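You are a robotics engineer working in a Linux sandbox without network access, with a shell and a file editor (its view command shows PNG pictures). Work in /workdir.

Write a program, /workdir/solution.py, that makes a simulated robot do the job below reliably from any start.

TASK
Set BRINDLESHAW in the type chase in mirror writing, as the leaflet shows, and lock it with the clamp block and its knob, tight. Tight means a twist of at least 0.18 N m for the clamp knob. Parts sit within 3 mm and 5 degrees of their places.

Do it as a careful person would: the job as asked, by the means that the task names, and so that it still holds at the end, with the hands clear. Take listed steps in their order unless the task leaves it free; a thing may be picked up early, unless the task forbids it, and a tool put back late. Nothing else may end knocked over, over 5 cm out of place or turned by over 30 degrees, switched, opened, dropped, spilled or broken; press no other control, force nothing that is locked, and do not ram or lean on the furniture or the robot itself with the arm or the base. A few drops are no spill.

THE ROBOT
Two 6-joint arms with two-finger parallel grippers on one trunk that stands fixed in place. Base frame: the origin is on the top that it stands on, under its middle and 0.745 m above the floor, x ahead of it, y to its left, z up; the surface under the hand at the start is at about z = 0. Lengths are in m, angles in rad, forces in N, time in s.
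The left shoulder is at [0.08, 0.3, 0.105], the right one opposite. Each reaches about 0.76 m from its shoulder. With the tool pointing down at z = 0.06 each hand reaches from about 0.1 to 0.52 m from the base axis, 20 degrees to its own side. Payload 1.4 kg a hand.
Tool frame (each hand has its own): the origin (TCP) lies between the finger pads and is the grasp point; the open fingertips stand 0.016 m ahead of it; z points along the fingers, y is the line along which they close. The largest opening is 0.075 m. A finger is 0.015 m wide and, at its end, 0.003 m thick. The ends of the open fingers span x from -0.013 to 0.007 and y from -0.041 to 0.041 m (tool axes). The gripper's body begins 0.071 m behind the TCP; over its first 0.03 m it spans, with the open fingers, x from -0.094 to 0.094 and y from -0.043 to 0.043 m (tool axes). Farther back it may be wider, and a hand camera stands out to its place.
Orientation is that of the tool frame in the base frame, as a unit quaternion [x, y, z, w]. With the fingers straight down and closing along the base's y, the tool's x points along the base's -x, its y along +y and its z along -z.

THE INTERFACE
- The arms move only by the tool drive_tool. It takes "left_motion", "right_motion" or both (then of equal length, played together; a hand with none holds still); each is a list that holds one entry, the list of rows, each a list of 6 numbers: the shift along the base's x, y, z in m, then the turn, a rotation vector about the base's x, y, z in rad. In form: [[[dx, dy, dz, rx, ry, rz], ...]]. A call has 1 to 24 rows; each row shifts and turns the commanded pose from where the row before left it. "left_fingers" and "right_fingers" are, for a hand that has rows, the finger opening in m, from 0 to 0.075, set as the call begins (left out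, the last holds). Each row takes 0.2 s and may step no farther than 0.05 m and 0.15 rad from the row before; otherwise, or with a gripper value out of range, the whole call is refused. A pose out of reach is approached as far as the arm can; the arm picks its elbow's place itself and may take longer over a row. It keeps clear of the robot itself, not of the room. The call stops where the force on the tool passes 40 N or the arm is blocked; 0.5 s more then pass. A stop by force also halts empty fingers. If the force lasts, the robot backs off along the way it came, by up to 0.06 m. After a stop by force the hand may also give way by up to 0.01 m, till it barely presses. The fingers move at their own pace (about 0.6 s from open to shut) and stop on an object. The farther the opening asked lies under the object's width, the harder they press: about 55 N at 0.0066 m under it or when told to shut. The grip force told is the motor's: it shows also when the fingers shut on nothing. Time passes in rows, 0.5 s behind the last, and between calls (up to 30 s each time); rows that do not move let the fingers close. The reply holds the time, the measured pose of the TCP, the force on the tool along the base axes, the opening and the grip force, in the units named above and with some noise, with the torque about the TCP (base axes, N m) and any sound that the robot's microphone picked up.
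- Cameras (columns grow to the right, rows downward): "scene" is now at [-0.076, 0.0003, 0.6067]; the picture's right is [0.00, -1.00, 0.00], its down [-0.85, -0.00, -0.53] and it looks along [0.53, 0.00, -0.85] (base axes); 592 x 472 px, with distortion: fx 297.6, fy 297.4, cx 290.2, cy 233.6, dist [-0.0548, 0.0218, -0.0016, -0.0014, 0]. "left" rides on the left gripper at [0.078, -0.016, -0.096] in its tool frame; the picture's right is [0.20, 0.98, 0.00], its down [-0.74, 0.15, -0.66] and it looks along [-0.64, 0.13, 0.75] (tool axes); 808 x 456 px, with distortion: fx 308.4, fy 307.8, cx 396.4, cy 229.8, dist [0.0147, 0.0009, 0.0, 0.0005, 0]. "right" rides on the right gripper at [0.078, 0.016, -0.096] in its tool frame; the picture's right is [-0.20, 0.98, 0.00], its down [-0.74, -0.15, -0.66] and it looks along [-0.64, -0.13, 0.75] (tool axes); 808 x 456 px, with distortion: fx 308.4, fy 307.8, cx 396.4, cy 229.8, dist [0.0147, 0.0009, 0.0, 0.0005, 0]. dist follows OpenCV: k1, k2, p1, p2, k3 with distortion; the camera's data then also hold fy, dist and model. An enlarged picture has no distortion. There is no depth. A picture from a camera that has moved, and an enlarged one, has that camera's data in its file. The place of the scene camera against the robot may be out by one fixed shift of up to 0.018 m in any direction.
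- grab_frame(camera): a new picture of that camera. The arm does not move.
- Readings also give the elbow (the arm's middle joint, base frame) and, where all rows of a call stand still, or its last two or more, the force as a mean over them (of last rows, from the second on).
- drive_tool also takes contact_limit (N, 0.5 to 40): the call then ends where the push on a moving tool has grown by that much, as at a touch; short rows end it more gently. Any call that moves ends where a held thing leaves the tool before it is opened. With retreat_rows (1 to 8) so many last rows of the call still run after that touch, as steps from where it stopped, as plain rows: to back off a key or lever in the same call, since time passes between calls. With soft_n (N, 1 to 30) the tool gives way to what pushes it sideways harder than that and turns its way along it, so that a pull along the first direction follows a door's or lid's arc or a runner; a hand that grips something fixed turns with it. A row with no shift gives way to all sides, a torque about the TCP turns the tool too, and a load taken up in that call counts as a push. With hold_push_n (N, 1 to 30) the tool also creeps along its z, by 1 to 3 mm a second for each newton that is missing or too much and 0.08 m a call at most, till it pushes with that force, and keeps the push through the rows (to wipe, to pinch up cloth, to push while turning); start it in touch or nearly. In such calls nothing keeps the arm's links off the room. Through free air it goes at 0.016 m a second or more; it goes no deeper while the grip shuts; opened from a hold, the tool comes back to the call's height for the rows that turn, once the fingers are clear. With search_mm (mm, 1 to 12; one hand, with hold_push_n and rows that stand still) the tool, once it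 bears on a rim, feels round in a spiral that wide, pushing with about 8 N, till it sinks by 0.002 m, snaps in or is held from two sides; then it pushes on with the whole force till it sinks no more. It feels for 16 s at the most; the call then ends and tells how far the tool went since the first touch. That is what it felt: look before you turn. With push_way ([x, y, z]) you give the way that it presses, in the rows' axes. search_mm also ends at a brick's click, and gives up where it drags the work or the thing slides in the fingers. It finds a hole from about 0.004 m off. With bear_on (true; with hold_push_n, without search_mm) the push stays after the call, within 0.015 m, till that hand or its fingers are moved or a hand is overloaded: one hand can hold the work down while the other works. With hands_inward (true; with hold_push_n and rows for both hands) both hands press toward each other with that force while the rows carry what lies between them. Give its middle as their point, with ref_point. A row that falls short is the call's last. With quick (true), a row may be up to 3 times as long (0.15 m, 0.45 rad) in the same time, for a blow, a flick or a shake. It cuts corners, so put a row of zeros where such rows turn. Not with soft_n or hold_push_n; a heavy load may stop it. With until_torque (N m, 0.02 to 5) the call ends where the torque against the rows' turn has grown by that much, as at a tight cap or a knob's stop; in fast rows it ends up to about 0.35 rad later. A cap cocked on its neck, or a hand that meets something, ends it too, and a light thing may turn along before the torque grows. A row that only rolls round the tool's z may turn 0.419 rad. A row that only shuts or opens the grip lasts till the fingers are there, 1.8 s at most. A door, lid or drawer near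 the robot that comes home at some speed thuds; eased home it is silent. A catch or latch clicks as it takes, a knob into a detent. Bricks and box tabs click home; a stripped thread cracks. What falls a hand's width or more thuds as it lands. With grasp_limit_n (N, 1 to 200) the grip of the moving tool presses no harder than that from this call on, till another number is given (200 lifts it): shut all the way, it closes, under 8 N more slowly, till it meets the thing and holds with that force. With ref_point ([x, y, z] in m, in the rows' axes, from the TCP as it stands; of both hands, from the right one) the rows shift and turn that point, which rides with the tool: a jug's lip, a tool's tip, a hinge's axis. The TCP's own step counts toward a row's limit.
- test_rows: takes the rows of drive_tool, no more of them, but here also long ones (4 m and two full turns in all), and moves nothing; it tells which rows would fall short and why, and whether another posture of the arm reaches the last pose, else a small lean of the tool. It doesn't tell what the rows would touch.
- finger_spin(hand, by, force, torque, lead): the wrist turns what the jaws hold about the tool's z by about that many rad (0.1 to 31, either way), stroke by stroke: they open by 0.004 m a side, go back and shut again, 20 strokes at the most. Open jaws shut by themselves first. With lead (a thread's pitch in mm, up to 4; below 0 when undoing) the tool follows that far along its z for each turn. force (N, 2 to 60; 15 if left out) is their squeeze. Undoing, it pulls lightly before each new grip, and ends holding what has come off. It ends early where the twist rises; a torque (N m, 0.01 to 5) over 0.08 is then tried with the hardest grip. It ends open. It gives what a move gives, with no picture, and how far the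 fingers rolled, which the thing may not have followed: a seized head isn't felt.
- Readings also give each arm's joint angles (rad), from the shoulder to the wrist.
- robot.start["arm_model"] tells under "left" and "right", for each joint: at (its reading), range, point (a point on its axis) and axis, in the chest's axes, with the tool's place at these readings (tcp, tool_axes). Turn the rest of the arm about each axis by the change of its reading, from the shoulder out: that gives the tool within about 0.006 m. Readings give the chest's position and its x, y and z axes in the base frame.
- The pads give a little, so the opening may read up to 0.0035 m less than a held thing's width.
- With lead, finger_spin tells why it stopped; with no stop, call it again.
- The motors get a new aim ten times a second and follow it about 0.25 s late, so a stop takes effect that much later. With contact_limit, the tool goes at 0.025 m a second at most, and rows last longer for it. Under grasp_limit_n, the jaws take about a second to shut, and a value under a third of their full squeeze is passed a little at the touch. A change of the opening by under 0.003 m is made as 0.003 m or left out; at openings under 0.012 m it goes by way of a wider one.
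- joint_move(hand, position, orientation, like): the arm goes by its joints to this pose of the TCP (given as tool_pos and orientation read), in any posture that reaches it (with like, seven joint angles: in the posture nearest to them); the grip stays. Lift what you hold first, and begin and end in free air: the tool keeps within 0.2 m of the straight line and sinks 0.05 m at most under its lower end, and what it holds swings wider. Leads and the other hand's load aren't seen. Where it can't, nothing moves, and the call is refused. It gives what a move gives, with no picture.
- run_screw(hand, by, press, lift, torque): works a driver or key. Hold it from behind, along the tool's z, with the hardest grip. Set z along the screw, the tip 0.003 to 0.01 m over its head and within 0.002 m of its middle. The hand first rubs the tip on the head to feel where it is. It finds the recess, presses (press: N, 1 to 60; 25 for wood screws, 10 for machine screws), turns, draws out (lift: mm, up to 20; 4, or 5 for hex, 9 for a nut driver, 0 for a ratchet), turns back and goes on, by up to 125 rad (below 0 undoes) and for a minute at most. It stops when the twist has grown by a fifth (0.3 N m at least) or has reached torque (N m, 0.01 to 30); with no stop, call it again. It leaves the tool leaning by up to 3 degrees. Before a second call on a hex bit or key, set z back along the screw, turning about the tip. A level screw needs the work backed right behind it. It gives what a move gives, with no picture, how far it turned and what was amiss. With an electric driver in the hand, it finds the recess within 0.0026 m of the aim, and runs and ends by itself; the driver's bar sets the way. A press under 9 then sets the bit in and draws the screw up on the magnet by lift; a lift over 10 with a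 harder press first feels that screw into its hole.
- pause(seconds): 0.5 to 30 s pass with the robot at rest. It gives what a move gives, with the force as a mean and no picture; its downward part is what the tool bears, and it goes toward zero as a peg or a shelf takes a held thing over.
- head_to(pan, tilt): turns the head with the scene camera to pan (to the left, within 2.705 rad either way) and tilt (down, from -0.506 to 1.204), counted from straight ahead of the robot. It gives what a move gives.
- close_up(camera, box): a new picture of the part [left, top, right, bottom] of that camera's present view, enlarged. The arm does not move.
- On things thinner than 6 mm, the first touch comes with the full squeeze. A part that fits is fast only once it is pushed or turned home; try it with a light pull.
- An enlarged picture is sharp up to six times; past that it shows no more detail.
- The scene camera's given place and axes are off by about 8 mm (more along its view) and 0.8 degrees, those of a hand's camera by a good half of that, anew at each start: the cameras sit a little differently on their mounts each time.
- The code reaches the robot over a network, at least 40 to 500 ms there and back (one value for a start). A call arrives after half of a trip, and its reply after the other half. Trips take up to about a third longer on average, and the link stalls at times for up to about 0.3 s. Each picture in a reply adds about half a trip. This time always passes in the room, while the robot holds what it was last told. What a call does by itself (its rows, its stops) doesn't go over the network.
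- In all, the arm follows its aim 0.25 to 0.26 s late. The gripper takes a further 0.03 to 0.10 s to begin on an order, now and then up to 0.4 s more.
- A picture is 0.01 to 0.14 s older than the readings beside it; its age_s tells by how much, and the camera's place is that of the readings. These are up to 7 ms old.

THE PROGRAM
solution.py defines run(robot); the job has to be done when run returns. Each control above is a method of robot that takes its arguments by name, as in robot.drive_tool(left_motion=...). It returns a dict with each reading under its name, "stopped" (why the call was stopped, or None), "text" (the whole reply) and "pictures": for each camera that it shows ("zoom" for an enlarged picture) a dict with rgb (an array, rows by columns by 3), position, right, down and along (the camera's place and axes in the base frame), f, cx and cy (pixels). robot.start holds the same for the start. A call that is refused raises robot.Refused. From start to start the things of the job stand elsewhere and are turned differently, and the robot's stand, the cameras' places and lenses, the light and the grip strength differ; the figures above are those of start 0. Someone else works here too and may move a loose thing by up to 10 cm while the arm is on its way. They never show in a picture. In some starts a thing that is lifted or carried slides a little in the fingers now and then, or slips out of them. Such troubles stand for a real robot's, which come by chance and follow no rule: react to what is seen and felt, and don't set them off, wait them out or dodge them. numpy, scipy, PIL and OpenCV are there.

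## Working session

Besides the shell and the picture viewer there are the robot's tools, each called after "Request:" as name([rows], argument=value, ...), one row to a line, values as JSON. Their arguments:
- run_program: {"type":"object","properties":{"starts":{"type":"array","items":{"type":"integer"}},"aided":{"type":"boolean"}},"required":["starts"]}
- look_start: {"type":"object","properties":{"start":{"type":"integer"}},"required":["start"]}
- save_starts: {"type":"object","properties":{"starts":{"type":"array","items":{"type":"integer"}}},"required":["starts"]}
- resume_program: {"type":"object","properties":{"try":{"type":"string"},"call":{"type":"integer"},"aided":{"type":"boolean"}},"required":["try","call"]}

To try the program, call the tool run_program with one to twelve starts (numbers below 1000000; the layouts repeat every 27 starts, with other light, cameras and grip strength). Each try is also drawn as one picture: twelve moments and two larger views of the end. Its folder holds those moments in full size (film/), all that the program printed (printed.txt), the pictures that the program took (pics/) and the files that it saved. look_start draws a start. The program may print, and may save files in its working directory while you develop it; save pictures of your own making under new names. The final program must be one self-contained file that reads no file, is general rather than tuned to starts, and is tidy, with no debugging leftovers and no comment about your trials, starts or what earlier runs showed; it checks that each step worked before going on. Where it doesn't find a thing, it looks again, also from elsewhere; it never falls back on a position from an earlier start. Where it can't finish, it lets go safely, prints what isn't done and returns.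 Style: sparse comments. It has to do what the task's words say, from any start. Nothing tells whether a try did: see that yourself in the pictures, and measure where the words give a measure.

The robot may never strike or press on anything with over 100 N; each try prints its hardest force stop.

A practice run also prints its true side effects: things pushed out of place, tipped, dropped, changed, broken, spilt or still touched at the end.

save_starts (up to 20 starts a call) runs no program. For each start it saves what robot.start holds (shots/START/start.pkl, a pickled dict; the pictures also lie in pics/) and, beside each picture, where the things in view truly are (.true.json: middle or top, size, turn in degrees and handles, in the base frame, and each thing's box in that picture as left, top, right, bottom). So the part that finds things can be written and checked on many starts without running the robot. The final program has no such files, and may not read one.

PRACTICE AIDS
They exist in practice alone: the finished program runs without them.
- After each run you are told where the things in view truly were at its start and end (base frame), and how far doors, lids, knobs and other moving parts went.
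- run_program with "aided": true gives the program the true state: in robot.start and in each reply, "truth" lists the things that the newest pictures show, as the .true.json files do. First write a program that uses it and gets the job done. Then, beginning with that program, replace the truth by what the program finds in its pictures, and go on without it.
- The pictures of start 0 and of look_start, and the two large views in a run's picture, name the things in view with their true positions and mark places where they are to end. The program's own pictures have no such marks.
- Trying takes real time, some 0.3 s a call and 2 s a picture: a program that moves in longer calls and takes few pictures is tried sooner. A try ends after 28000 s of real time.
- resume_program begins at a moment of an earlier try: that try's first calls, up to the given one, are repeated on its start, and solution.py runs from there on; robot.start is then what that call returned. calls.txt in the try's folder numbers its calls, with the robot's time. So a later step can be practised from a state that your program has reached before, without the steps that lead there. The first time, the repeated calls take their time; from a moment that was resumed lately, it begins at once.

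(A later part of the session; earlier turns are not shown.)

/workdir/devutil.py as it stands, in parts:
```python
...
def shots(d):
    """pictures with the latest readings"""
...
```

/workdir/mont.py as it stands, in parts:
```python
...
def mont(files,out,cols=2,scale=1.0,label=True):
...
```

```bash
cd /workdir && cat src/world.py src/devlog.py devutil.py calib0.py
```

```text
class Trouble(Exception):
    pass


def joint_axes(hand, q):
    s = SIDE[hand]
    frames = chain(hand, q)[:6]
    local = ((0, 0, -s), (0, 1, 0), (0, 1, 0), (0, 1, 0), (-s, 0, 0), (0, 0, -s))
    return np.array([f[:3, :3] @ a for f, a in zip(frames, local)]), np.array([f[:3, 3] for f in frames])


def standing(shift, turn):
    return np.array([shift, shift, 0.3 * MM, 0.004, 0.004, turn])


class World:
    """One Gaussian belief over the arms' joint errors and the poses of the things."""
    OFFSET = np.radians([[-0.5, 0.5, 0.5, 2.0, 1.0, 0.0], [1.2, 1.0, 1.2, 2.0, 2.0, 3.0]])
    PLAY = np.array([0.003, 0.002, 0.0025, 0.004, 0.004, 0.004])
    NOISE = np.diag([0.25 * MM] * 3 + [0.003] * 3) ** 2

    def __init__(self):
        self.value, self.slot, self.cov = {}, {}, np.zeros((0, 0))
        for hand in SIDE:
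            self.put((hand, "offset"), *self.OFFSET.copy())
            self.put((hand, "play"), np.zeros(6), self.PLAY)

    def __getitem__(self, name):
        return self.value[name]

    def __contains__(self, name):
        return name in self.value

    def put(self, name, value, spread):
        if name not in self.slot:
            self.slot[name] = slice(len(self.cov), len(self.cov) + 6)
            self.cov = np.pad(self.cov, (0, 6))
        s = self.slot[name]
        self.cov[s], self.cov[:, s] = 0, 0
        self.cov[s, s] = np.diag(spread) ** 2
        self.value[name] = value

    def loosen(self, name, spread):
        s = self.slot[name]
        self.cov[s, s] += np.diag(spread) ** 2

    def forget(self, name):
        self.value.pop(name, None)

    def joint_error(self, hand):
        return self[hand, "offset"] + self[hand, "play"]

    def moved(self, hand, by):
        keep, s = 0.85 * math.exp(-by), self.slot[hand, "play"]
        self.value[hand, "play"] *= keep
        self.cov[s] *= keep
        self.cov[:, s] *= keep
        self.loosen((hand, "play"), self.PLAY * math.sqrt(1 - keep ** 2))
        self.loosen((hand, "offset"), self.PLAY * 0.15 * math.sqrt(by))

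    def seen_from(self, arm, name):
        """How the pose in which the arm's camera sees a thing depends on the belief, and its covariance."""
        t = self[name]
        axes, points = joint_axes(arm.hand, arm.q + self.joint_error(arm.hand))
        h = np.zeros((6, len(self.cov)))
        h[:, self.slot[name]] = np.eye(6)
        for part in ("offset", "play"):
            h[:, self.slot[arm.hand, part]] = -np.hstack([np.cross(axes, t[:3, 3] - points) @ t[:3, :3],
                                                          axes @ t[:3, :3]]).T
        return h, h @ self.cov @ h.T + self.NOISE

    def update(self, arm, name, d, info):
        """Takes in a sighting: d is its best offset from the believed pose, info what the picture added."""
        h, s = self.seen_from(arm, name)
        gain = self.cov @ h.T @ np.linalg.inv(s)
        self.cov -= gain @ (s - np.linalg.inv(np.linalg.inv(s) + info)) @ gain.T
        step = gain @ d
        for key, value in self.value.items():
            part = step[self.slot[key]]
            self.value[key] = value + part if value.ndim == 1 else shifted(value, part, np.zeros(3))


class Arm:
    """Moves one arm through joint space, allowing for the friction in its joints."""
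    BAND = np.array([0.005, 0.0105, 0.009, 0.007, 0.008, 0.008])

    def __init__(self, robot, world, hand):
        self.robot, self.world, self.hand = robot, world, hand
        self.q = None
        self.read(robot.start)
        self.aim = self.q.copy()
        self.band, self.sag = self.BAND.copy(), np.zeros(6)
        self.lens = nominal_lens(hand)
        self.holds, self.in_hand = None, None

    def read(self, reply):
        h = self.hand
        q = inverse(h, pose(reply[h + "_tool_pos"], Rotation.from_quat(reply[h + "_orientation"]).as_matrix()))
        told = np.delete(reply[h + "_joint angles"], 2)
        if q is None or np.abs(q - told).max() > 0.02:
            q = told
        if self.q is not None:
            self.world.moved(h, np.linalg.norm(q - self.q))
        self.q, self.opening, self.reply = q, reply[h + "_gripper_width"], reply

    @property
    def tool(self):
        return forward(self.hand, self.q + self.world.joint_error(self.hand))

    def joints(self, t):
        q = inverse(self.hand, t)
        if q is None:
            raise Trouble(f"out of the {self.hand} arm's reach")
        return q - self.world.joint_error(self.hand)

    def drive(self, aims, fingers=None, **options):
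        """Plays joint aims as rows, splitting those that are too long. Tells why it stopped, if it did."""
        rows, ends, last, before = [], [], self.aim, forward(self.hand, self.aim)
        for aim in aims:
            goal = forward(self.hand, aim)
            n = int(max(np.linalg.norm(goal[:3, 3] - before[:3, 3]) / 0.04,
                        np.linalg.norm(rotvec(goal[:3, :3] @ before[:3, :3].T)) / 0.14)) + 1
            for q in np.linspace(last, aim, n + 1)[1:]:
                t = forward(self.hand, q)
                rows.append(np.r_[t[:3, 3] - before[:3, 3], rotvec(t[:3, :3] @ before[:3, :3].T)].tolist())
                ends.append(q)
                before = t
            last = aim
        if fingers is not None:
            options[self.hand + "_fingers"] = float(fingers)
        for k in range(0, len(rows), 24):
            reply = self.robot.drive_tool(**{self.hand + "_motion": [rows[k:k + 24]]}, **options)
            self.read(reply)
            self.aim = ends[k:k + 24][-1]
            if reply["stopped"]:
                self.aim = self.q.copy()
                return reply["stopped"]
        return None

    def lead(self, way):
        return self.sag + np.sign(way) * self.band

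    def learn(self, way):
        miss = np.clip(self.aim - self.q - self.lead(way), -0.008, 0.008) * (way != 0)
        self.sag += 0.3 * miss
        self.band = np.clip(self.band + 0.1 * np.sign(way) * miss, 0.5 * self.BAND, 1.6 * self.BAND)

    def straight(self, t, pace=0.006):
        """Joint aims for a straight way from where the tool is to t, each leading its joint by the friction."""
        here = self.tool
        turn = rotvec(t[:3, :3] @ here[:3, :3].T)
        n = int(max(np.linalg.norm(t[:3, 3] - here[:3, 3]) / pace, np.linalg.norm(turn) / (8 * pace))) + 1
        qs = [self.joints(pose(here[:3, 3] + s * (t[:3, 3] - here[:3, 3]), rot(s * turn) @ here[:3, :3]))
              for s in np.arange(1, n + 1) / n]
        way = (qs[-1] - self.q) * (np.abs(qs[-1] - self.q) > 0.003)
        return [q + self.lead(way) for q in qs], way

    def line(self, t, pace=0.006, **options):
        aims, _ = self.straight(t, pace)
        return self.drive(aims + aims[-1:], **options)

    def settle(self, t, tolerance=0.6 * MM, tries=4, **options):
        """Brings the tool to rest at t, each joint always arriving from the same side."""
        goal = self.joints(t)
        way = goal - self.joints(pose((0, 0, 0.008)) @ t)
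        way[[0, 4, 5]] = 0.016, 0.022, 0.022
        way = np.sign(way) * np.maximum(np.abs(way), 0.016)
        for _ in range(tries):
            goal = self.joints(t)
            back = goal - way + self.lead(-way)
            aim = goal + self.lead(way)
            stop = self.drive([back, back, goal - 0.6 * way + self.lead(way), goal - 0.25 * way + self.lead(way),
                               aim, aim], **options)
            if stop:
                raise Trouble(stop)
            self.learn(way)
            miss = (self.tool - t)[:3, 3]
            note("settle", miss * 1e3, (self.q - goal) * 1e3)
            if np.linalg.norm(miss[:2]) < tolerance:
                break

    def grip(self, opening, rows=4, **options):
        return self.drive([self.aim] * rows, fingers=opening, **options)

    def view(self, at=None, size=0.06):
        """A picture with its eye in the tool frame: the whole view, or a close-up around a point of the room."""
        if at is None:
            view = View(self.robot.grab_frame(camera=self.hand)["pictures"][self.hand], self.lens)
        else:
            whole = View(self.robot.start["pictures"][self.hand], self.tool @ self.lens)
            half = np.clip(size * whole.f[0] / np.linalg.norm(at - whole.eye[:3, 3]), whole.w / 12, whole.w / 2 - 1)
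            half = np.array([half, half * whole.h / whole.w])
            middle = np.clip(whole.project(at), half, (whole.w, whole.h) - half)
            box = [int(v) for v in np.r_[middle - half, middle + half]]
            view = View(self.robot.close_up(camera=self.hand, box=box)["pictures"]["zoom"], self.lens)
        view.hidden = finger_mask(view, self.opening)
        return view

    def calibrate(self):
        """Finds where the camera sits on the hand from the fingertips in its picture."""
        view = self.view(apply(self.tool, (0, 0, 0.008)), 0.058)
        view.hidden = None
        cov = np.diag([0.005] * 3 + [0.012] * 3) ** 2
        fit = track([view], lambda eye: finger_edges(self.opening), np.eye(4), cov, self.lens[:3, 3], 70)
        note("lens", fit.support, difference(np.eye(4), fit.pose, np.zeros(3)) * U)
        if fit.support > 0.7:
            self.lens = inv(fit.pose) @ self.lens
        return fit.support > 0.7


import pickle as _pickle, time as _time
np.set_printoptions(precision=4, suppress=True, linewidth=170)


class _Logged:
    """Development only: records every call and reply."""
    def __init__(self, robot):
        self._r = robot
        self.start = robot.start
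        self.Refused = robot.Refused
        self._f = open("log.pkl", "wb")
        self.n = 0
        self.truth = {}
        self._put("start", {}, robot.start)

    def _put(self, name, args, r):
        for t in r.get("truth") or []:
            self.truth[t["name"]] = t
        lite = {k: v for k, v in r.items() if k != "pictures"}
        lite["pictures"] = {c: {k: v for k, v in p.items() if k != "rgb"} for c, p in (r.get("pictures") or {}).items()}
        _pickle.dump((self.n, name, args, lite), self._f)
        self._f.flush()

    def note(self, tag, **kw):
        _pickle.dump((self.n, "note", dict(tag=tag, **kw), {}), self._f)
        self._f.flush()

    def __getattr__(self, name):
        fn = getattr(self._r, name)
        def call(**kw):
            r = fn(**kw)
            self.n += 1
            self._put(name, kw, r)
            return r
        return call


_run = run


def run(robot):
    t0 = _time.time()
    lg = _Logged(robot)
    globals()["LOG"] = lg
    try:
        _run(lg)
    finally:
        print("real seconds", round(_time.time() - t0), "cpu", round(_time.process_time()), "calls", lg.n)


U = np.array([1e3, 1e3, 1e3, 57.3, 57.3, 57.3])
_notes = open("notes.txt", "w")


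def note(*a):
    print(LOG.n, *[np.array2string(np.asarray(v), precision=1, floatmode="fixed") if isinstance(v, (np.ndarray, list)) else v for v in a], file=_notes, flush=True)


def show(tag, views, model, t):
    for k, v in enumerate(views):
        im = np.ascontiguousarray(v.rgb[:, :, ::-1].astype(np.uint8))
        if v.hidden is not None:
            cv2.drawContours(im, cv2.findContours((v.hidden > 0.5).astype(np.uint8), cv2.RETR_LIST, cv2.CHAIN_APPROX_SIMPLE)[0], -1, (255, 0, 255), 1)
        e = model(apply(inv(t), v.eye[:3, 3]))
        for u in v.project(apply(t, e[:, :3])):
            if abs(u).max() < 3000:
                cv2.circle(im, tuple(np.round(u * 8).astype(int).tolist()), 10, (0, 255, 0), -1, cv2.LINE_AA, 3)
        cv2.imwrite(f"fit_{LOG.n:04d}_{tag}_{k}.jpg", im)
import pickle,glob,os,re,sys,cv2,numpy as np
sys.path.insert(0,'/workdir/src')
np.set_printoptions(precision=4, suppress=True, linewidth=170)
def rundir(d):
    if isinstance(d,int): return glob.glob(f'/workdir/runs/{d:03d}_*')[0]
    return d
class Pic(dict):
    def __missing__(self,k):
        if k=='rgb': return cv2.imread(self['file'])[:,:,::-1].copy()
        raise KeyError(k)
def load(d):
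    d=rundir(d); L=[]
    with open(d+'/log.pkl','rb') as f:
        while True:
            try: L.append(pickle.load(f))
            except Exception: break
    files=sorted(glob.glob(d+'/pics/*.png'),key=lambda p:int(os.path.basename(p).split('_')[0]))
    rest=[f for f in files if not os.path.basename(f).startswith('000_')]
    k=0
    for n,name,args,r in L:
        for c in list(r.get('pictures',{})):
            r['pictures'][c]=Pic(r['pictures'][c])
            if name=='start': r['pictures'][c]['file']=f'{d}/pics/000_{c}.png'
            elif k<len(rest): r['pictures'][c]['file']=rest[k]; k+=1
    return L
def shots(d):
    """pictures with the latest readings"""
    out=[]; last=None; truth={}; note=None
    for n,name,args,r in load(d):
        if name=='note': note=args
        if 't' in r: last=r
        for t in r.get('truth') or []: truth[t['name']]=t
        for c,p in r.get('pictures',{}).items():
            p.update(n=n,cam=args.get('camera',c),kind=c,read=last,truth=dict(truth),args=args,note=note); out.append(p)
    return out
from devutil import *
exec(open('src/kin.py').read()+open('src/view.py').read()+open('src/track.py').read()+open('src/models.py').read())
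from scipy.optimize import least_squares
def measure(v,T,P,D,R,sign=None):
    """T: object->camera. returns measured uv, normal, ok"""
    pc=apply(T,P); uv=v.pixels(pc); t=v.pixels(apply(T,P+D*1e-4))-uv
    t/=np.linalg.norm(t,axis=1,keepdims=True)+1e-12; n=np.c_[t[:,1],-t[:,0]]
    s=np.arange(-R-2,R+2.01,0.5)
    im=np.sqrt(v.rgb)
    prof=sum(v.sample(uv[:,None]+n[:,None]*s[None,:,None]+t[:,None]*k,im) for k in(-2,-1,0,1,2))/5
    from scipy.ndimage import gaussian_filter1d
    G=gaussian_filter1d(prof,1.5,axis=1,order=1); g=np.linalg.norm(G,axis=2)
    if sign is not None:
        has=np.abs(sign).sum(1)>0; g[has]=np.maximum((G*sign[:,None]).sum(2),0)[has]
    w=g*np.exp(-0.5*(s/(R*0.8))**2); w[:,:4]=0; w[:,-4:]=0
    pk=(g>=np.roll(g,1,1))&(g>=np.roll(g,-1,1)); w*=pk
    j=np.clip(w.argmax(1),1,len(s)-2); i=np.arange(len(j))
    a,b,c=g[i,j-1],g[i,j],g[i,j+1]
    d=s[j]+0.5*np.clip(0.5*(a-c)/(a-2*b+c-1e-9),-1,1)
    ok=v.inside(uv,R+3)&(b>0.04)&(w.max(1)>0)
    return uv+n*d[:,None],n,ok
def seg(a,b,n,m=0.12):
    a,b=np.array(a,float),np.array(b,float); s=np.linspace(m,1-m,n)[:,None]
    return a+(b-a)*s,np.tile((b-a)/np.linalg.norm(b-a),(n,1))
def draw(v,T,P,col=(0,255,0),im=None,k=1):
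    if im is None: im=cv2.resize(v.rgb[:,:,::-1].astype(np.uint8),None,fx=k,fy=k,interpolation=cv2.INTER_CUBIC)
    for u in v.pixels(apply(T,P)):
        if abs(u).max()<3000: cv2.circle(im,tuple(np.round(((u+.5)*k-.5)*8).astype(int)),8,col,-1,cv2.LINE_AA,3)
    return im
```

```bash
cd /workdir && cat src/e5.py src/e7.py lay.py feas.py; ls shots | tr '\n' ' '; ls shots/0 shots/0/* runs/010_start27 runs/010_start27/pics
```

```text
WORD = "BRINDLESHAW"
GRIP_LOW = 11.7 * MM
FINGER_SIDE = np.array([(7, 0, -8), (7, 0, 16), (-5.3, 0, 16), (-25, 0, -8)]) * MM


def size_of(name):
    return BLOCK if name == "block" else np.array([2 * KNOB_R, 2 * KNOB_R, KNOB_H]) if name == "knob" else np.array([WIDTH[name], DEPTH, FACE])


def finger_reach(t, top):
    """Lowest point of the fingers in a part's frame, and how far along x they reach below the height top."""
    p = apply(t, FINGER_SIDE)
    p = np.vstack([np.linspace(a, b, 30) for a, b in zip(p, p[1:])])
    low = p[p[:, 2] < max(top, p[:, 2].min() + MM)]
    return p[:, 2].min(), low[:, 0].min(), low[:, 0].max()


def grasp(name, flip, lean):
    t = pose(r=rot((0, 0, flip)) @ rot((math.pi, 0, 0)) @ rot((0, lean, 0)))
    if name == "knob":
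        return pose((0, 0, 5 * MM + 16 * MM)) @ t
    t[2, 3] = GRIP_LOW - finger_reach(t, 0)[0]
    _, back, front = finger_reach(t, SHOULDER)
    t[0, 3] = min(-(back + front) / 2, size_of(name)[0] / 2 - front - 0.8 * MM)
    return t


def model_of(name):
    return {"block": block_edges, "knob": knob_edges, "chase": chase_edges}.get(name, lambda eye: letter_edges(name, eye))


def moved_edges(e, t):
    return np.column_stack([apply(t, e[:, :3]), e[:, 3:6] @ t[:3, :3].T, e[:, 6:]])


def box_of(name, t, grow=0.0):
    s = size_of(name)
    return t, (-s[0] / 2 - grow, -s[1] / 2 - grow, 0), (s[0] / 2 + grow, s[1] / 2 + grow, s[2] + grow)


def up(z):
    return pose((0, 0, z))


class Job:
    def __init__(self, robot):
        self.robot, self.world = robot, World()
        self.arms = {h: Arm(robot, self.world, h) for h in SIDE}
        self.set = {}

    def scene_model(self, name, others):
        """Edges of a thing (of the chase with what it holds) that the boxes of others leave in view."""
        def model(eye):
            parts = {name: np.eye(4), **(self.set if name == "chase" else {})}
            out = []
            for part, t in parts.items():
                e = moved_edges(model_of(part)(apply(inv(t), eye)), t)
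                boxes = [box_of(n, u, -0.2 * MM if part != "chase" else 0.5 * MM) for n, u in parts.items() if n not in (part, "chase")]
                boxes += [box_of(n, u, 1.2 * MM) for n, u in others.items()]
                if part != "chase" and name == "chase":
                    boxes += [(np.eye(4), (-CHASE_END, -WALL_OUT, 0), (CHASE_END, WALL_OUT, WALL_TOP + 0.5 * MM))]
                out.append(e[~shadowed(e[:, :3], eye, boxes)])
            return np.vstack(out)
        return model

    def sight(self, arm, name, views):
        w = self.world
        others = {arm.holds: inv(w[name]) @ arm.tool @ arm.in_hand} if arm.holds else {}
        _, cov = w.seen_from(arm, name)
        start = inv(arm.tool) @ w[name]
        model = self.scene_model(name, others)
        fit = track(views, model, start, cov, widest=60)
        d = difference(start, fit.pose, np.zeros(3))
        note("sight", name, round(fit.support, 2), fit.count, d * U, "sd", np.sqrt(np.diag(cov)) * U)
        show(name, views, model, fit.pose)
        if fit.support > 0.5:
            w.update(arm, name, d, fit.info)
        return fit

    def sight_held(self, arm, views, sunk=False):
        name = arm.holds
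        def model(eye):
            e = model_of(name)(eye)
            if sunk:
                c = inv(arm.tool @ arm.in_hand) @ self.world["chase"]
                boxes = [box_of(n, c @ u, 0.5 * MM) for n, u in self.set.items()] + [(c, (-CHASE_END, -WALL_OUT, 0), (CHASE_END, WALL_OUT, WALL_TOP + 0.5 * MM))]
                e = e[~shadowed(e[:, :3], eye, boxes)]
            return e
        cov = np.diag([1.5 * MM, 0.5 * MM, 1.5 * MM, 0.01, 0.04, 0.01]) ** 2
        fit = track(views, model, arm.in_hand, cov, (0, 0, 0.017), widest=40)
        note("held", name, round(fit.support, 2), fit.count, difference(arm.in_hand, fit.pose, np.zeros(3)) * U)
        show("held" + name, views, model, fit.pose)
        if fit.support > 0.5:
            arm.in_hand = fit.pose
        return fit

    def travel(self, arm, t, **options):
        goal = arm.joints(t)
        n = int(np.abs(goal - arm.aim).max() / 0.1) + 2
        arm.drive(list(np.linspace(arm.aim, goal, n + 1)[1:]), **options)

    def pick(self, arm, name, g):
        w = self.world
        self.travel(arm, up(0.05) @ w[name] @ g, fingers=size_of(name)[1] + 0.022)
        self.sight(arm, name, [arm.view(apply(w[name], (0, 0, 0.015)), 0.06)])
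        arm.settle(up(0.018) @ w[name] @ g, tries=1)
        self.sight(arm, name, [arm.view(apply(w[name], (0, 0, 0.015)), 0.045)])
        arm.settle(up(0.018) @ w[name] @ g)
        arm.line(w[name] @ g)
        note("at grasp", difference(w[name] @ g, arm.tool, np.zeros(3)) * U)
        arm.grip(size_of(name)[1] - 0.008, 5)
        arm.holds, arm.in_hand = name, inv(arm.tool) @ w[name]
        note("gripped", arm.opening, arm.reply[arm.hand + "_grip_force"], difference(inv(g), arm.in_hand, np.zeros(3)) * U)
        arm.in_hand = inv(g)
        arm.line(up(0.05) @ arm.tool, 0.012)
        self.sight_held(arm, [arm.view(apply(arm.tool @ arm.in_hand, (0, 0, 0.015)), 0.04)])

    def look_chase(self, arm, whole=True, sunk=False):
        views = [arm.view(apply(arm.tool, (0, 0, 0.02)), 0.06)]
        if arm.holds:
            self.sight_held(arm, views, sunk)
        self.sight(arm, "chase", views + ([arm.view()] if whole else []))
        if arm.holds:
            return inv(self.world["chase"]) @ arm.tool @ arm.in_hand

    def place(self, arm, name, x, gap, high):
        w = self.world
        def tool_for(dx, z):
            return w["chase"] @ pose((x + dx, 0, FLOOR + z)) @ inv(arm.in_hand)
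        def tell(tag, at):
            note(tag, difference(pose((x, 0, FLOOR)), at, np.zeros(3)) * U, arm.reply[arm.hand + "_force"])
        self.travel(arm, tool_for(-gap, 0.05))
        self.look_chase(arm)
        arm.settle(tool_for(-gap, high), tries=1)
        tell("hover", self.look_chase(arm))
        arm.settle(tool_for(-gap, high))
        tell("hover2", self.look_chase(arm, False))
        arm.line(tool_for(-gap, 0.001))
        tell("down", self.look_chase(arm, False, True))
        if gap:
            arm.line(tool_for(0, 0.001))
            tell("slid", self.look_chase(arm, False, True))
        arm.line(tool_for(0, -0.001))
        at = self.look_chase(arm, False, True)
        tell("seated", at)
        arm.grip(size_of(name)[1] + 0.008)
        arm.holds = None
        self.set[name] = pose((at[0, 3], 0, FLOOR))
        arm.line(up(0.03) @ arm.tool, 0.01)
        self.look_chase(arm)

    def choose(self, name, goal):
        for flip, lean in ((0, 0), (0, -0.2), (0, 0.2), (math.pi, -0.35), (0, -0.35)):
            for arm in self.arms.values():
                g = grasp(name, flip, lean)
                qs = [inverse(arm.hand, up(z) @ t @ g) for t in (self.world[name], goal) for z in (0, 0.05)]
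                if all(q is not None and (q > Q_LOW + 0.1).all() and (q < Q_HIGH - 0.1).all() and q[2] > 0.6 for q in qs):
                    note("choose", name, arm.hand, flip, lean)
                    return arm, g


def run(robot):
    job = Job(robot)
    w = job.world
    for t in LOG.truth.values():
        n = t["name"].split()
        name = n[1].upper() if n[0] == "letter" else n[-1]
        if name not in ("tray", "leaflet"):
            w.put(name, pose((*t["centre"][:2], t["foot_top_z"][0]), (0, 0, math.radians(t["yaw"]))), standing(0.0007, 0.008))
    home = {h: a.tool for h, a in job.arms.items()}
    for arm in job.arms.values():
        arm.calibrate()
    x = CHANNEL_END - 0.001
    for name in WORD[:4]:
        x -= WIDTH[name]
        at = x + WIDTH[name] / 2
        arm, g = job.choose(name, w["chase"] @ pose((at, 0, FLOOR)))
        job.pick(arm, name, g)
        job.place(arm, name, at, 0.003, 0.027)
        note("offsets", arm.hand, np.degrees(w[arm.hand, "offset"]), arm.sag * 1e3, arm.band * 1e3)
        job.travel(arm, home[arm.hand])


def perch(hand, heading, radius=0.19, z=0.17, lean=0.0):
    a = SIDE[hand] * heading
    return down(0.06 + radius * math.cos(a), 0.3 * SIDE[hand] + radius * math.sin(a), z, a, lean)


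def zoom_at(robot, cam, pic, p, size):
    v = View(pic)
    c = v.project(np.array(p, float))
    if not v.inside(c, 10):
        return False
    half = np.clip(size * v.f[0] / np.linalg.norm(p - v.eye[:3, 3]), v.w / 12, v.w / 2 - 1)
    half = np.array([half, half * v.h / v.w])
    m = np.clip(c, half, (v.w, v.h) - half)
    robot.close_up(camera=cam, box=[int(b) for b in np.r_[m - half, m + half]])
    return True


def run(robot):
    arms = {h: Arm(robot, h) for h in SIDE}
    for h, A in arms.items():
        LOG.note("finger"); A.zoom((270, 130, 530, 280))
    for pan in (0.8, -0.8):
        robot.head_to(pan=pan, tilt=1.05); LOG.note("first"); robot.grab_frame(camera="scene")
    for h, A in arms.items():
        A.joint(perch(h, -A.q[0])); A.joint(perch(h, 0.0))
    done = set()
    for pan in (-0.8, 0, 0.8):
        robot.head_to(pan=pan, tilt=1.05); LOG.note("parked"); pic = robot.grab_frame(camera="scene")["pictures"]["scene"]
        for n in ("type chase", "clamp block", "clamp knob", "left type tray", "right type tray"):
            if n in LOG.truth and n not in done:
                p = np.array(LOG.truth[n]["centre"])
                if abs(math.atan2(p[1], p[0] + 0.076) - pan) < 0.41 or abs(pan) > 0 and math.atan2(p[1], p[0] + 0.076) / pan > 1:
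                    LOG.note("zoom", name=n)
                    if zoom_at(robot, "scene", pic, p, 0.17 if "clamp" not in n else 0.08): done.add(n)
    for h, A in arms.items():
        done = set()
        for heading in (-0.8, 0.8):
            A.joint(perch(h, heading)); LOG.note("perch"); pic = A.frame()
            for n in ("type chase", "clamp block", "clamp knob", "left type tray", "right type tray"):
                if n in LOG.truth and n not in done:
                    p = np.array(LOG.truth[n]["centre"])
                    d = p[:2] - (0.06, 0.3 * SIDE[h])
                    if np.linalg.norm(d) < 0.42 and abs(math.atan2(d[1], d[0]) * SIDE[h] - heading) < 0.8:
                        LOG.note("zoom", name=n)
                        if zoom_at(robot, h, pic, p, 0.2 if "clamp" not in n else 0.1): done.add(n)
        A.joint(perch(h, 0.0))
import json,glob,numpy as np,pickle
def layout(s):
    T={}
    for f in glob.glob(f'shots/{s}/**/*.true.json',recursive=True):
        d=json.load(open(f))
        for t in (d if isinstance(d,list) else d.get('things',d)):
            T[t['name']]=t
    return T
if __name__=='__main__':
    for s in range(20):
        T=layout(s)
        if not T: continue
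        print(s,' | '.join(f"{n.split()[0] if 'tray' in n else n.split()[-1]} {T[n]['centre'][0]:.3f},{T[n]['centre'][1]:.3f} {T[n]['yaw']:.0f}" for n in T if 'letter' not in n))
exec(open('calib0.py').read())
from lay import layout
GRID={'left':dict(E=(-75,27),T=(-25,27),H=(25,27),R=(75,27),A=(-50,-27),I=(0,-27),W=(50,-27)),'right':dict(S=(-75,27),D=(-25,27),L=(25,27),C=(75,27),N=(-25,-27),B=(25,-27))}
def P(t): return pose((*t['centre'][:2],0),(0,0,math.radians(t['yaw'])))
def full(s):
    T=layout(s); out={}
    if not T: return out
    for n,k in (('type chase','chase'),('clamp block','block'),('clamp knob','knob'),('leaflet','leaflet')):
        if n in T: out[k]=P(T[n])
    for side,g in GRID.items():
        tr=None
        for c,xy in g.items():
            n=f'letter {c.lower()} type'
            if n in T: tr=P(T[n])@pose((-xy[0]*MM,-xy[1]*MM,0))
        if side+' type tray' in T: tr=P(T[side+' type tray'])
        if tr is not None:
            out[side]=tr
            for c,xy in g.items(): out[c]=tr@pose((xy[0]*MM,xy[1]*MM,0.004))
    return out
def ok(hand,t,m=0.09):
    q=inverse(hand,t)
    return q is not None and (q>Q_LOW+m).all() and (q<Q_HIGH-m).all() and q[2]>0.55
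def grip(flip,lean,z=0.027,across=0):
    # flip 0: camera on +x of the part
    return pose((0,0,z),rot((0,0,flip*math.pi+across*math.pi/2))@rot((math.pi,0,0))@rot((0,lean,0)))
if __name__=='__main__':
  print(grip(0,-0.35))
  for s in range(20):
    W=full(s)
    if not W: continue
    line=''
    x=0.1134
    for c in 'BRINDLESHAW':
        x-=WIDTH[c]+0.0002; G=W['chase']@pose((x+WIDTH[c]/2,0,FLOOR))
        def opts(T,f,l): return [h for h in SIDE if all(ok(h,pose((0,0,dz))@T@grip(f,l)) for dz in (0,0.04))]
        place={(h,f,l) for f in (0,1) for l in (0,-0.35,0.2) for h in opts(G,f,l)}
        pick={(h,f,l) for f in (0,1) for l in (0,-0.35,0.2) for h in opts(W[c],f,l)} if c in W else None
        good=lambda S:''.join(k for k,t in (('a',lambda o:o[1]==0),('b',lambda o:o[1]==1 and o[2]==-0.35)) if any(t(o) for o in S))
        line+=f" {c}:{good(place):2s}/{good(place&pick) if pick is not None else '?':2s}{'!' if pick is not None and not pick else ' '}"
    print(f'{s:2d}',line, [ (k,np.round(W[k][:2,3],2).tolist()) for k in ('left','right') if k in W])
0 1 11 12 13 14 15 16 17 18 19 2 3 4 5 6 7 8 9 shots/0/start.pkl

runs/010_start27:
calls.txt
film
film.png
log.pkl
notes.txt
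pics
printed.txt
solution.py

runs/010_start27/pics:
000_left.json
000_left.png
000_right.json
000_right.png
000_scene.json
000_scene.png
001_zoom.json
001_zoom.png
002_zoom.json
002_zoom.png
004_scene.json
004_scene.png
006_scene.json
006_scene.png
013_scene.json
013_scene.png
014_zoom.json
014_zoom.png
016_scene.json
016_scene.png
017_zoom.json
017_zoom.png
018_zoom.json
018_zoom.png
020_scene.json
020_scene.png
021_zoom.json
021_zoom.png
022_zoom.json
022_zoom.png
024_left.json
024_left.png
025_zoom.json
025_zoom.png
026_zoom.json
026_zoom.png
027_zoom.json
027_zoom.png
030_left.json
030_left.png
033_right.json
033_right.png
034_zoom.json
034_zoom.png
036_zoom.json
036_zoom.png
038_right.json
038_right.png

shots/0:
pics
start.pkl

shots/0/pics:
000_left.json
000_left.png
000_left.true.json
000_right.json
000_right.png
000_right.true.json
000_scene.json
000_scene.png
000_scene.true.json
```

View /workdir/start0/pics/000_scene.png

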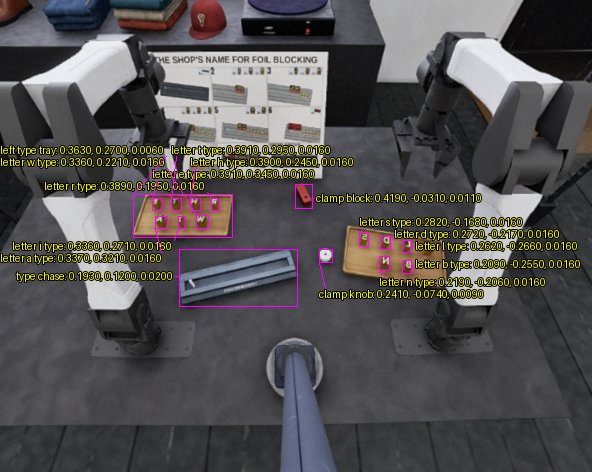

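```bash
cd /workdir && cat mont.py && python3 mont.py v/a.png 4 0.8 $(for s in 27 28 29 30 31 32 33 34 35 36 38 39; do ls runs/010_start$s/pics/*_scene.png | sed -n 5p; done) && python3 lay.py
```

```text
import sys, cv2, numpy as np
def mont(files,out,cols=2,scale=1.0,label=True):
    ims=[]
    for f in files:
        im=cv2.imread(f) if isinstance(f,str) else f
        if scale!=1: im=cv2.resize(im,None,fx=scale,fy=scale,interpolation=cv2.INTER_AREA if scale<1 else cv2.INTER_CUBIC)
        if label and isinstance(f,str):
            im=im.copy(); cv2.putText(im,'/'.join(f.split('/')[-3:]).replace('/pics/','/'),(3,12),cv2.FONT_HERSHEY_SIMPLEX,0.4,(0,255,255),1)
        ims.append(im)
    h=max(i.shape[0] for i in ims); w=max(i.shape[1] for i in ims)
    rows=(len(ims)+cols-1)//cols
    M=np.zeros((rows*h,cols*w,3),np.uint8)
    for k,i in enumerate(ims):
        if i.ndim==2: i=cv2.cvtColor(i,cv2.COLOR_GRAY2BGR)
        M[k//cols*h:k//cols*h+i.shape[0],k%cols*w:k%cols*w+i.shape[1]]=i
    cv2.imwrite(out,M)
if __name__=='__main__':
    mont(sys.argv[4:],sys.argv[1],int(sys.argv[2]),float(sys.argv[3]))
0 chase 0.193,0.120 -75 | block 0.419,-0.031 20 | knob 0.241,-0.074 82 | left 0.363,0.270 -91
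1 chase 0.231,-0.091 1 | block 0.132,0.071 114 | knob 0.317,0.020 -156 | left 0.310,0.232 -70
2 chase 0.326,-0.223 61 | block 0.139,-0.247 60 | knob 0.326,-0.439 116 | leaflet 0.569,-0.267 -98
3 chase 0.226,-0.002 34 | block 0.413,-0.100 -58 | knob -0.005,-0.146 95 | left 0.382,0.299 -91
4 chase 0.165,0.035 -102 | block 0.392,0.167 -85 | knob 0.141,-0.154 81 | right 0.368,-0.266 -103 | left 0.228,0.345 -80
5 chase 0.169,0.123 -134 | block 0.343,0.056 -63 | knob 0.173,0.292 -5 | left 0.352,0.419 -92
6 chase 0.209,-0.102 -144 | block 0.165,0.065 100 | knob 0.113,-0.427 -96 | right 0.326,-0.431 -85
7 chase 0.243,0.211 -82 | block 0.427,0.262 -117 | knob 0.379,0.164 48 | leaflet 0.588,0.197 -89 | left 0.226,0.492 -74 | right 0.157,-0.052 -87
8 chase 0.182,-0.065 -114 | block 0.438,-0.122 42 | knob 0.310,-0.030 25 | right 0.295,-0.341 -113
9 chase 0.420,-0.113 -91 | block 0.323,-0.163 -168 | knob 0.410,-0.343 -68 | leaflet 0.573,-0.171 -89 | right 0.233,-0.508 -63
11 chase 0.217,-0.189 96 | block 0.355,-0.231 -93 | knob 0.403,-0.417 -30 | leaflet 0.586,-0.171 -93
12 chase 0.183,0.163 -99 | block 0.388,0.330 -108 | knob 0.305,0.061 63 | leaflet 0.548,0.276 -96
13 chase 0.173,0.123 -2 | block 0.296,0.230 143 | knob 0.376,0.059 51 | leaflet 0.532,0.305 -92 | left 0.293,0.414 -71
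14 chase 0.188,-0.101 163 | block 0.408,-0.263 85 | right 0.270,-0.429 -88
15 chase 0.151,0.075 -100 | block 0.402,0.206 151 | knob 0.353,0.143 -129 | right 0.321,-0.281 -56 | left 0.251,0.396 -95 | leaflet 0.576,0.062 -89
16 chase 0.226,-0.178 -96 | block 0.408,-0.015 142 | knob 0.449,-0.453 -21 | leaflet 0.560,-0.200 -89
17 chase 0.216,-0.021 109 | block 0.288,0.149 -152 | knob 0.414,-0.050 1 | left 0.325,0.327 -74
18 chase 0.245,-0.218 124 | knob 0.060,-0.094 -91 | right 0.170,0.113 79 | left 0.092,-0.532 94
19 chase 0.237,-0.241 -129 | block 0.108,-0.010 132 | knob 0.412,-0.427 138 | leaflet 0.575,-0.114 -93 | left 0.343,0.052 -87
```

View /workdir/v/a.png

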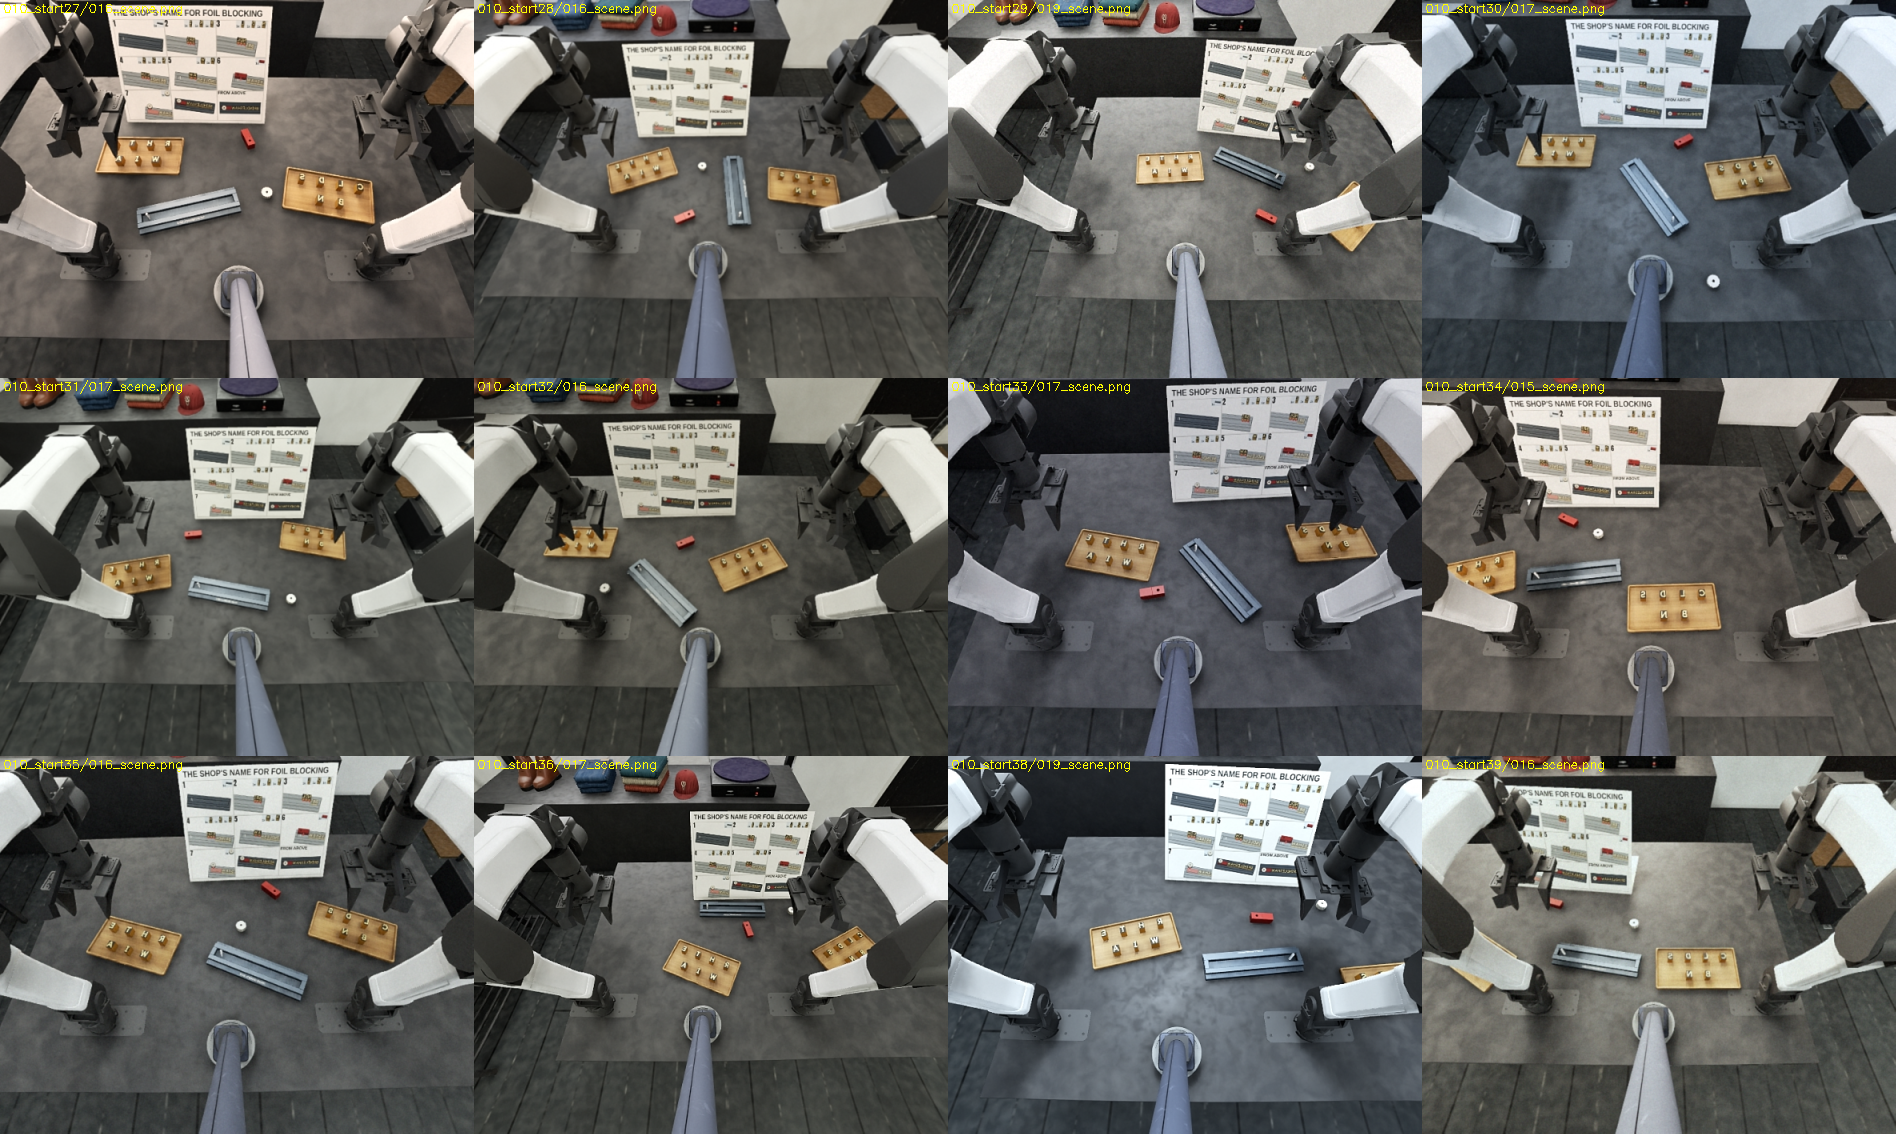

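```bash
cd /workdir && cat > an10.py <<'E'
from devutil import *
from mont import mont
fs=[]
for s in (27,29,33,36,38):
    for p in shots(f'runs/010_start{s}'):
        if p['note'] and p['note']['tag']=='zoom' and p['kind']=='zoom' and 'tray' in p['note']['name']:
            fs.append(p['file'])
print(len(fs))
mont(fs[:16],'v/a.png',4,0.6)
E
python3 an10.py
```

```text
21
```

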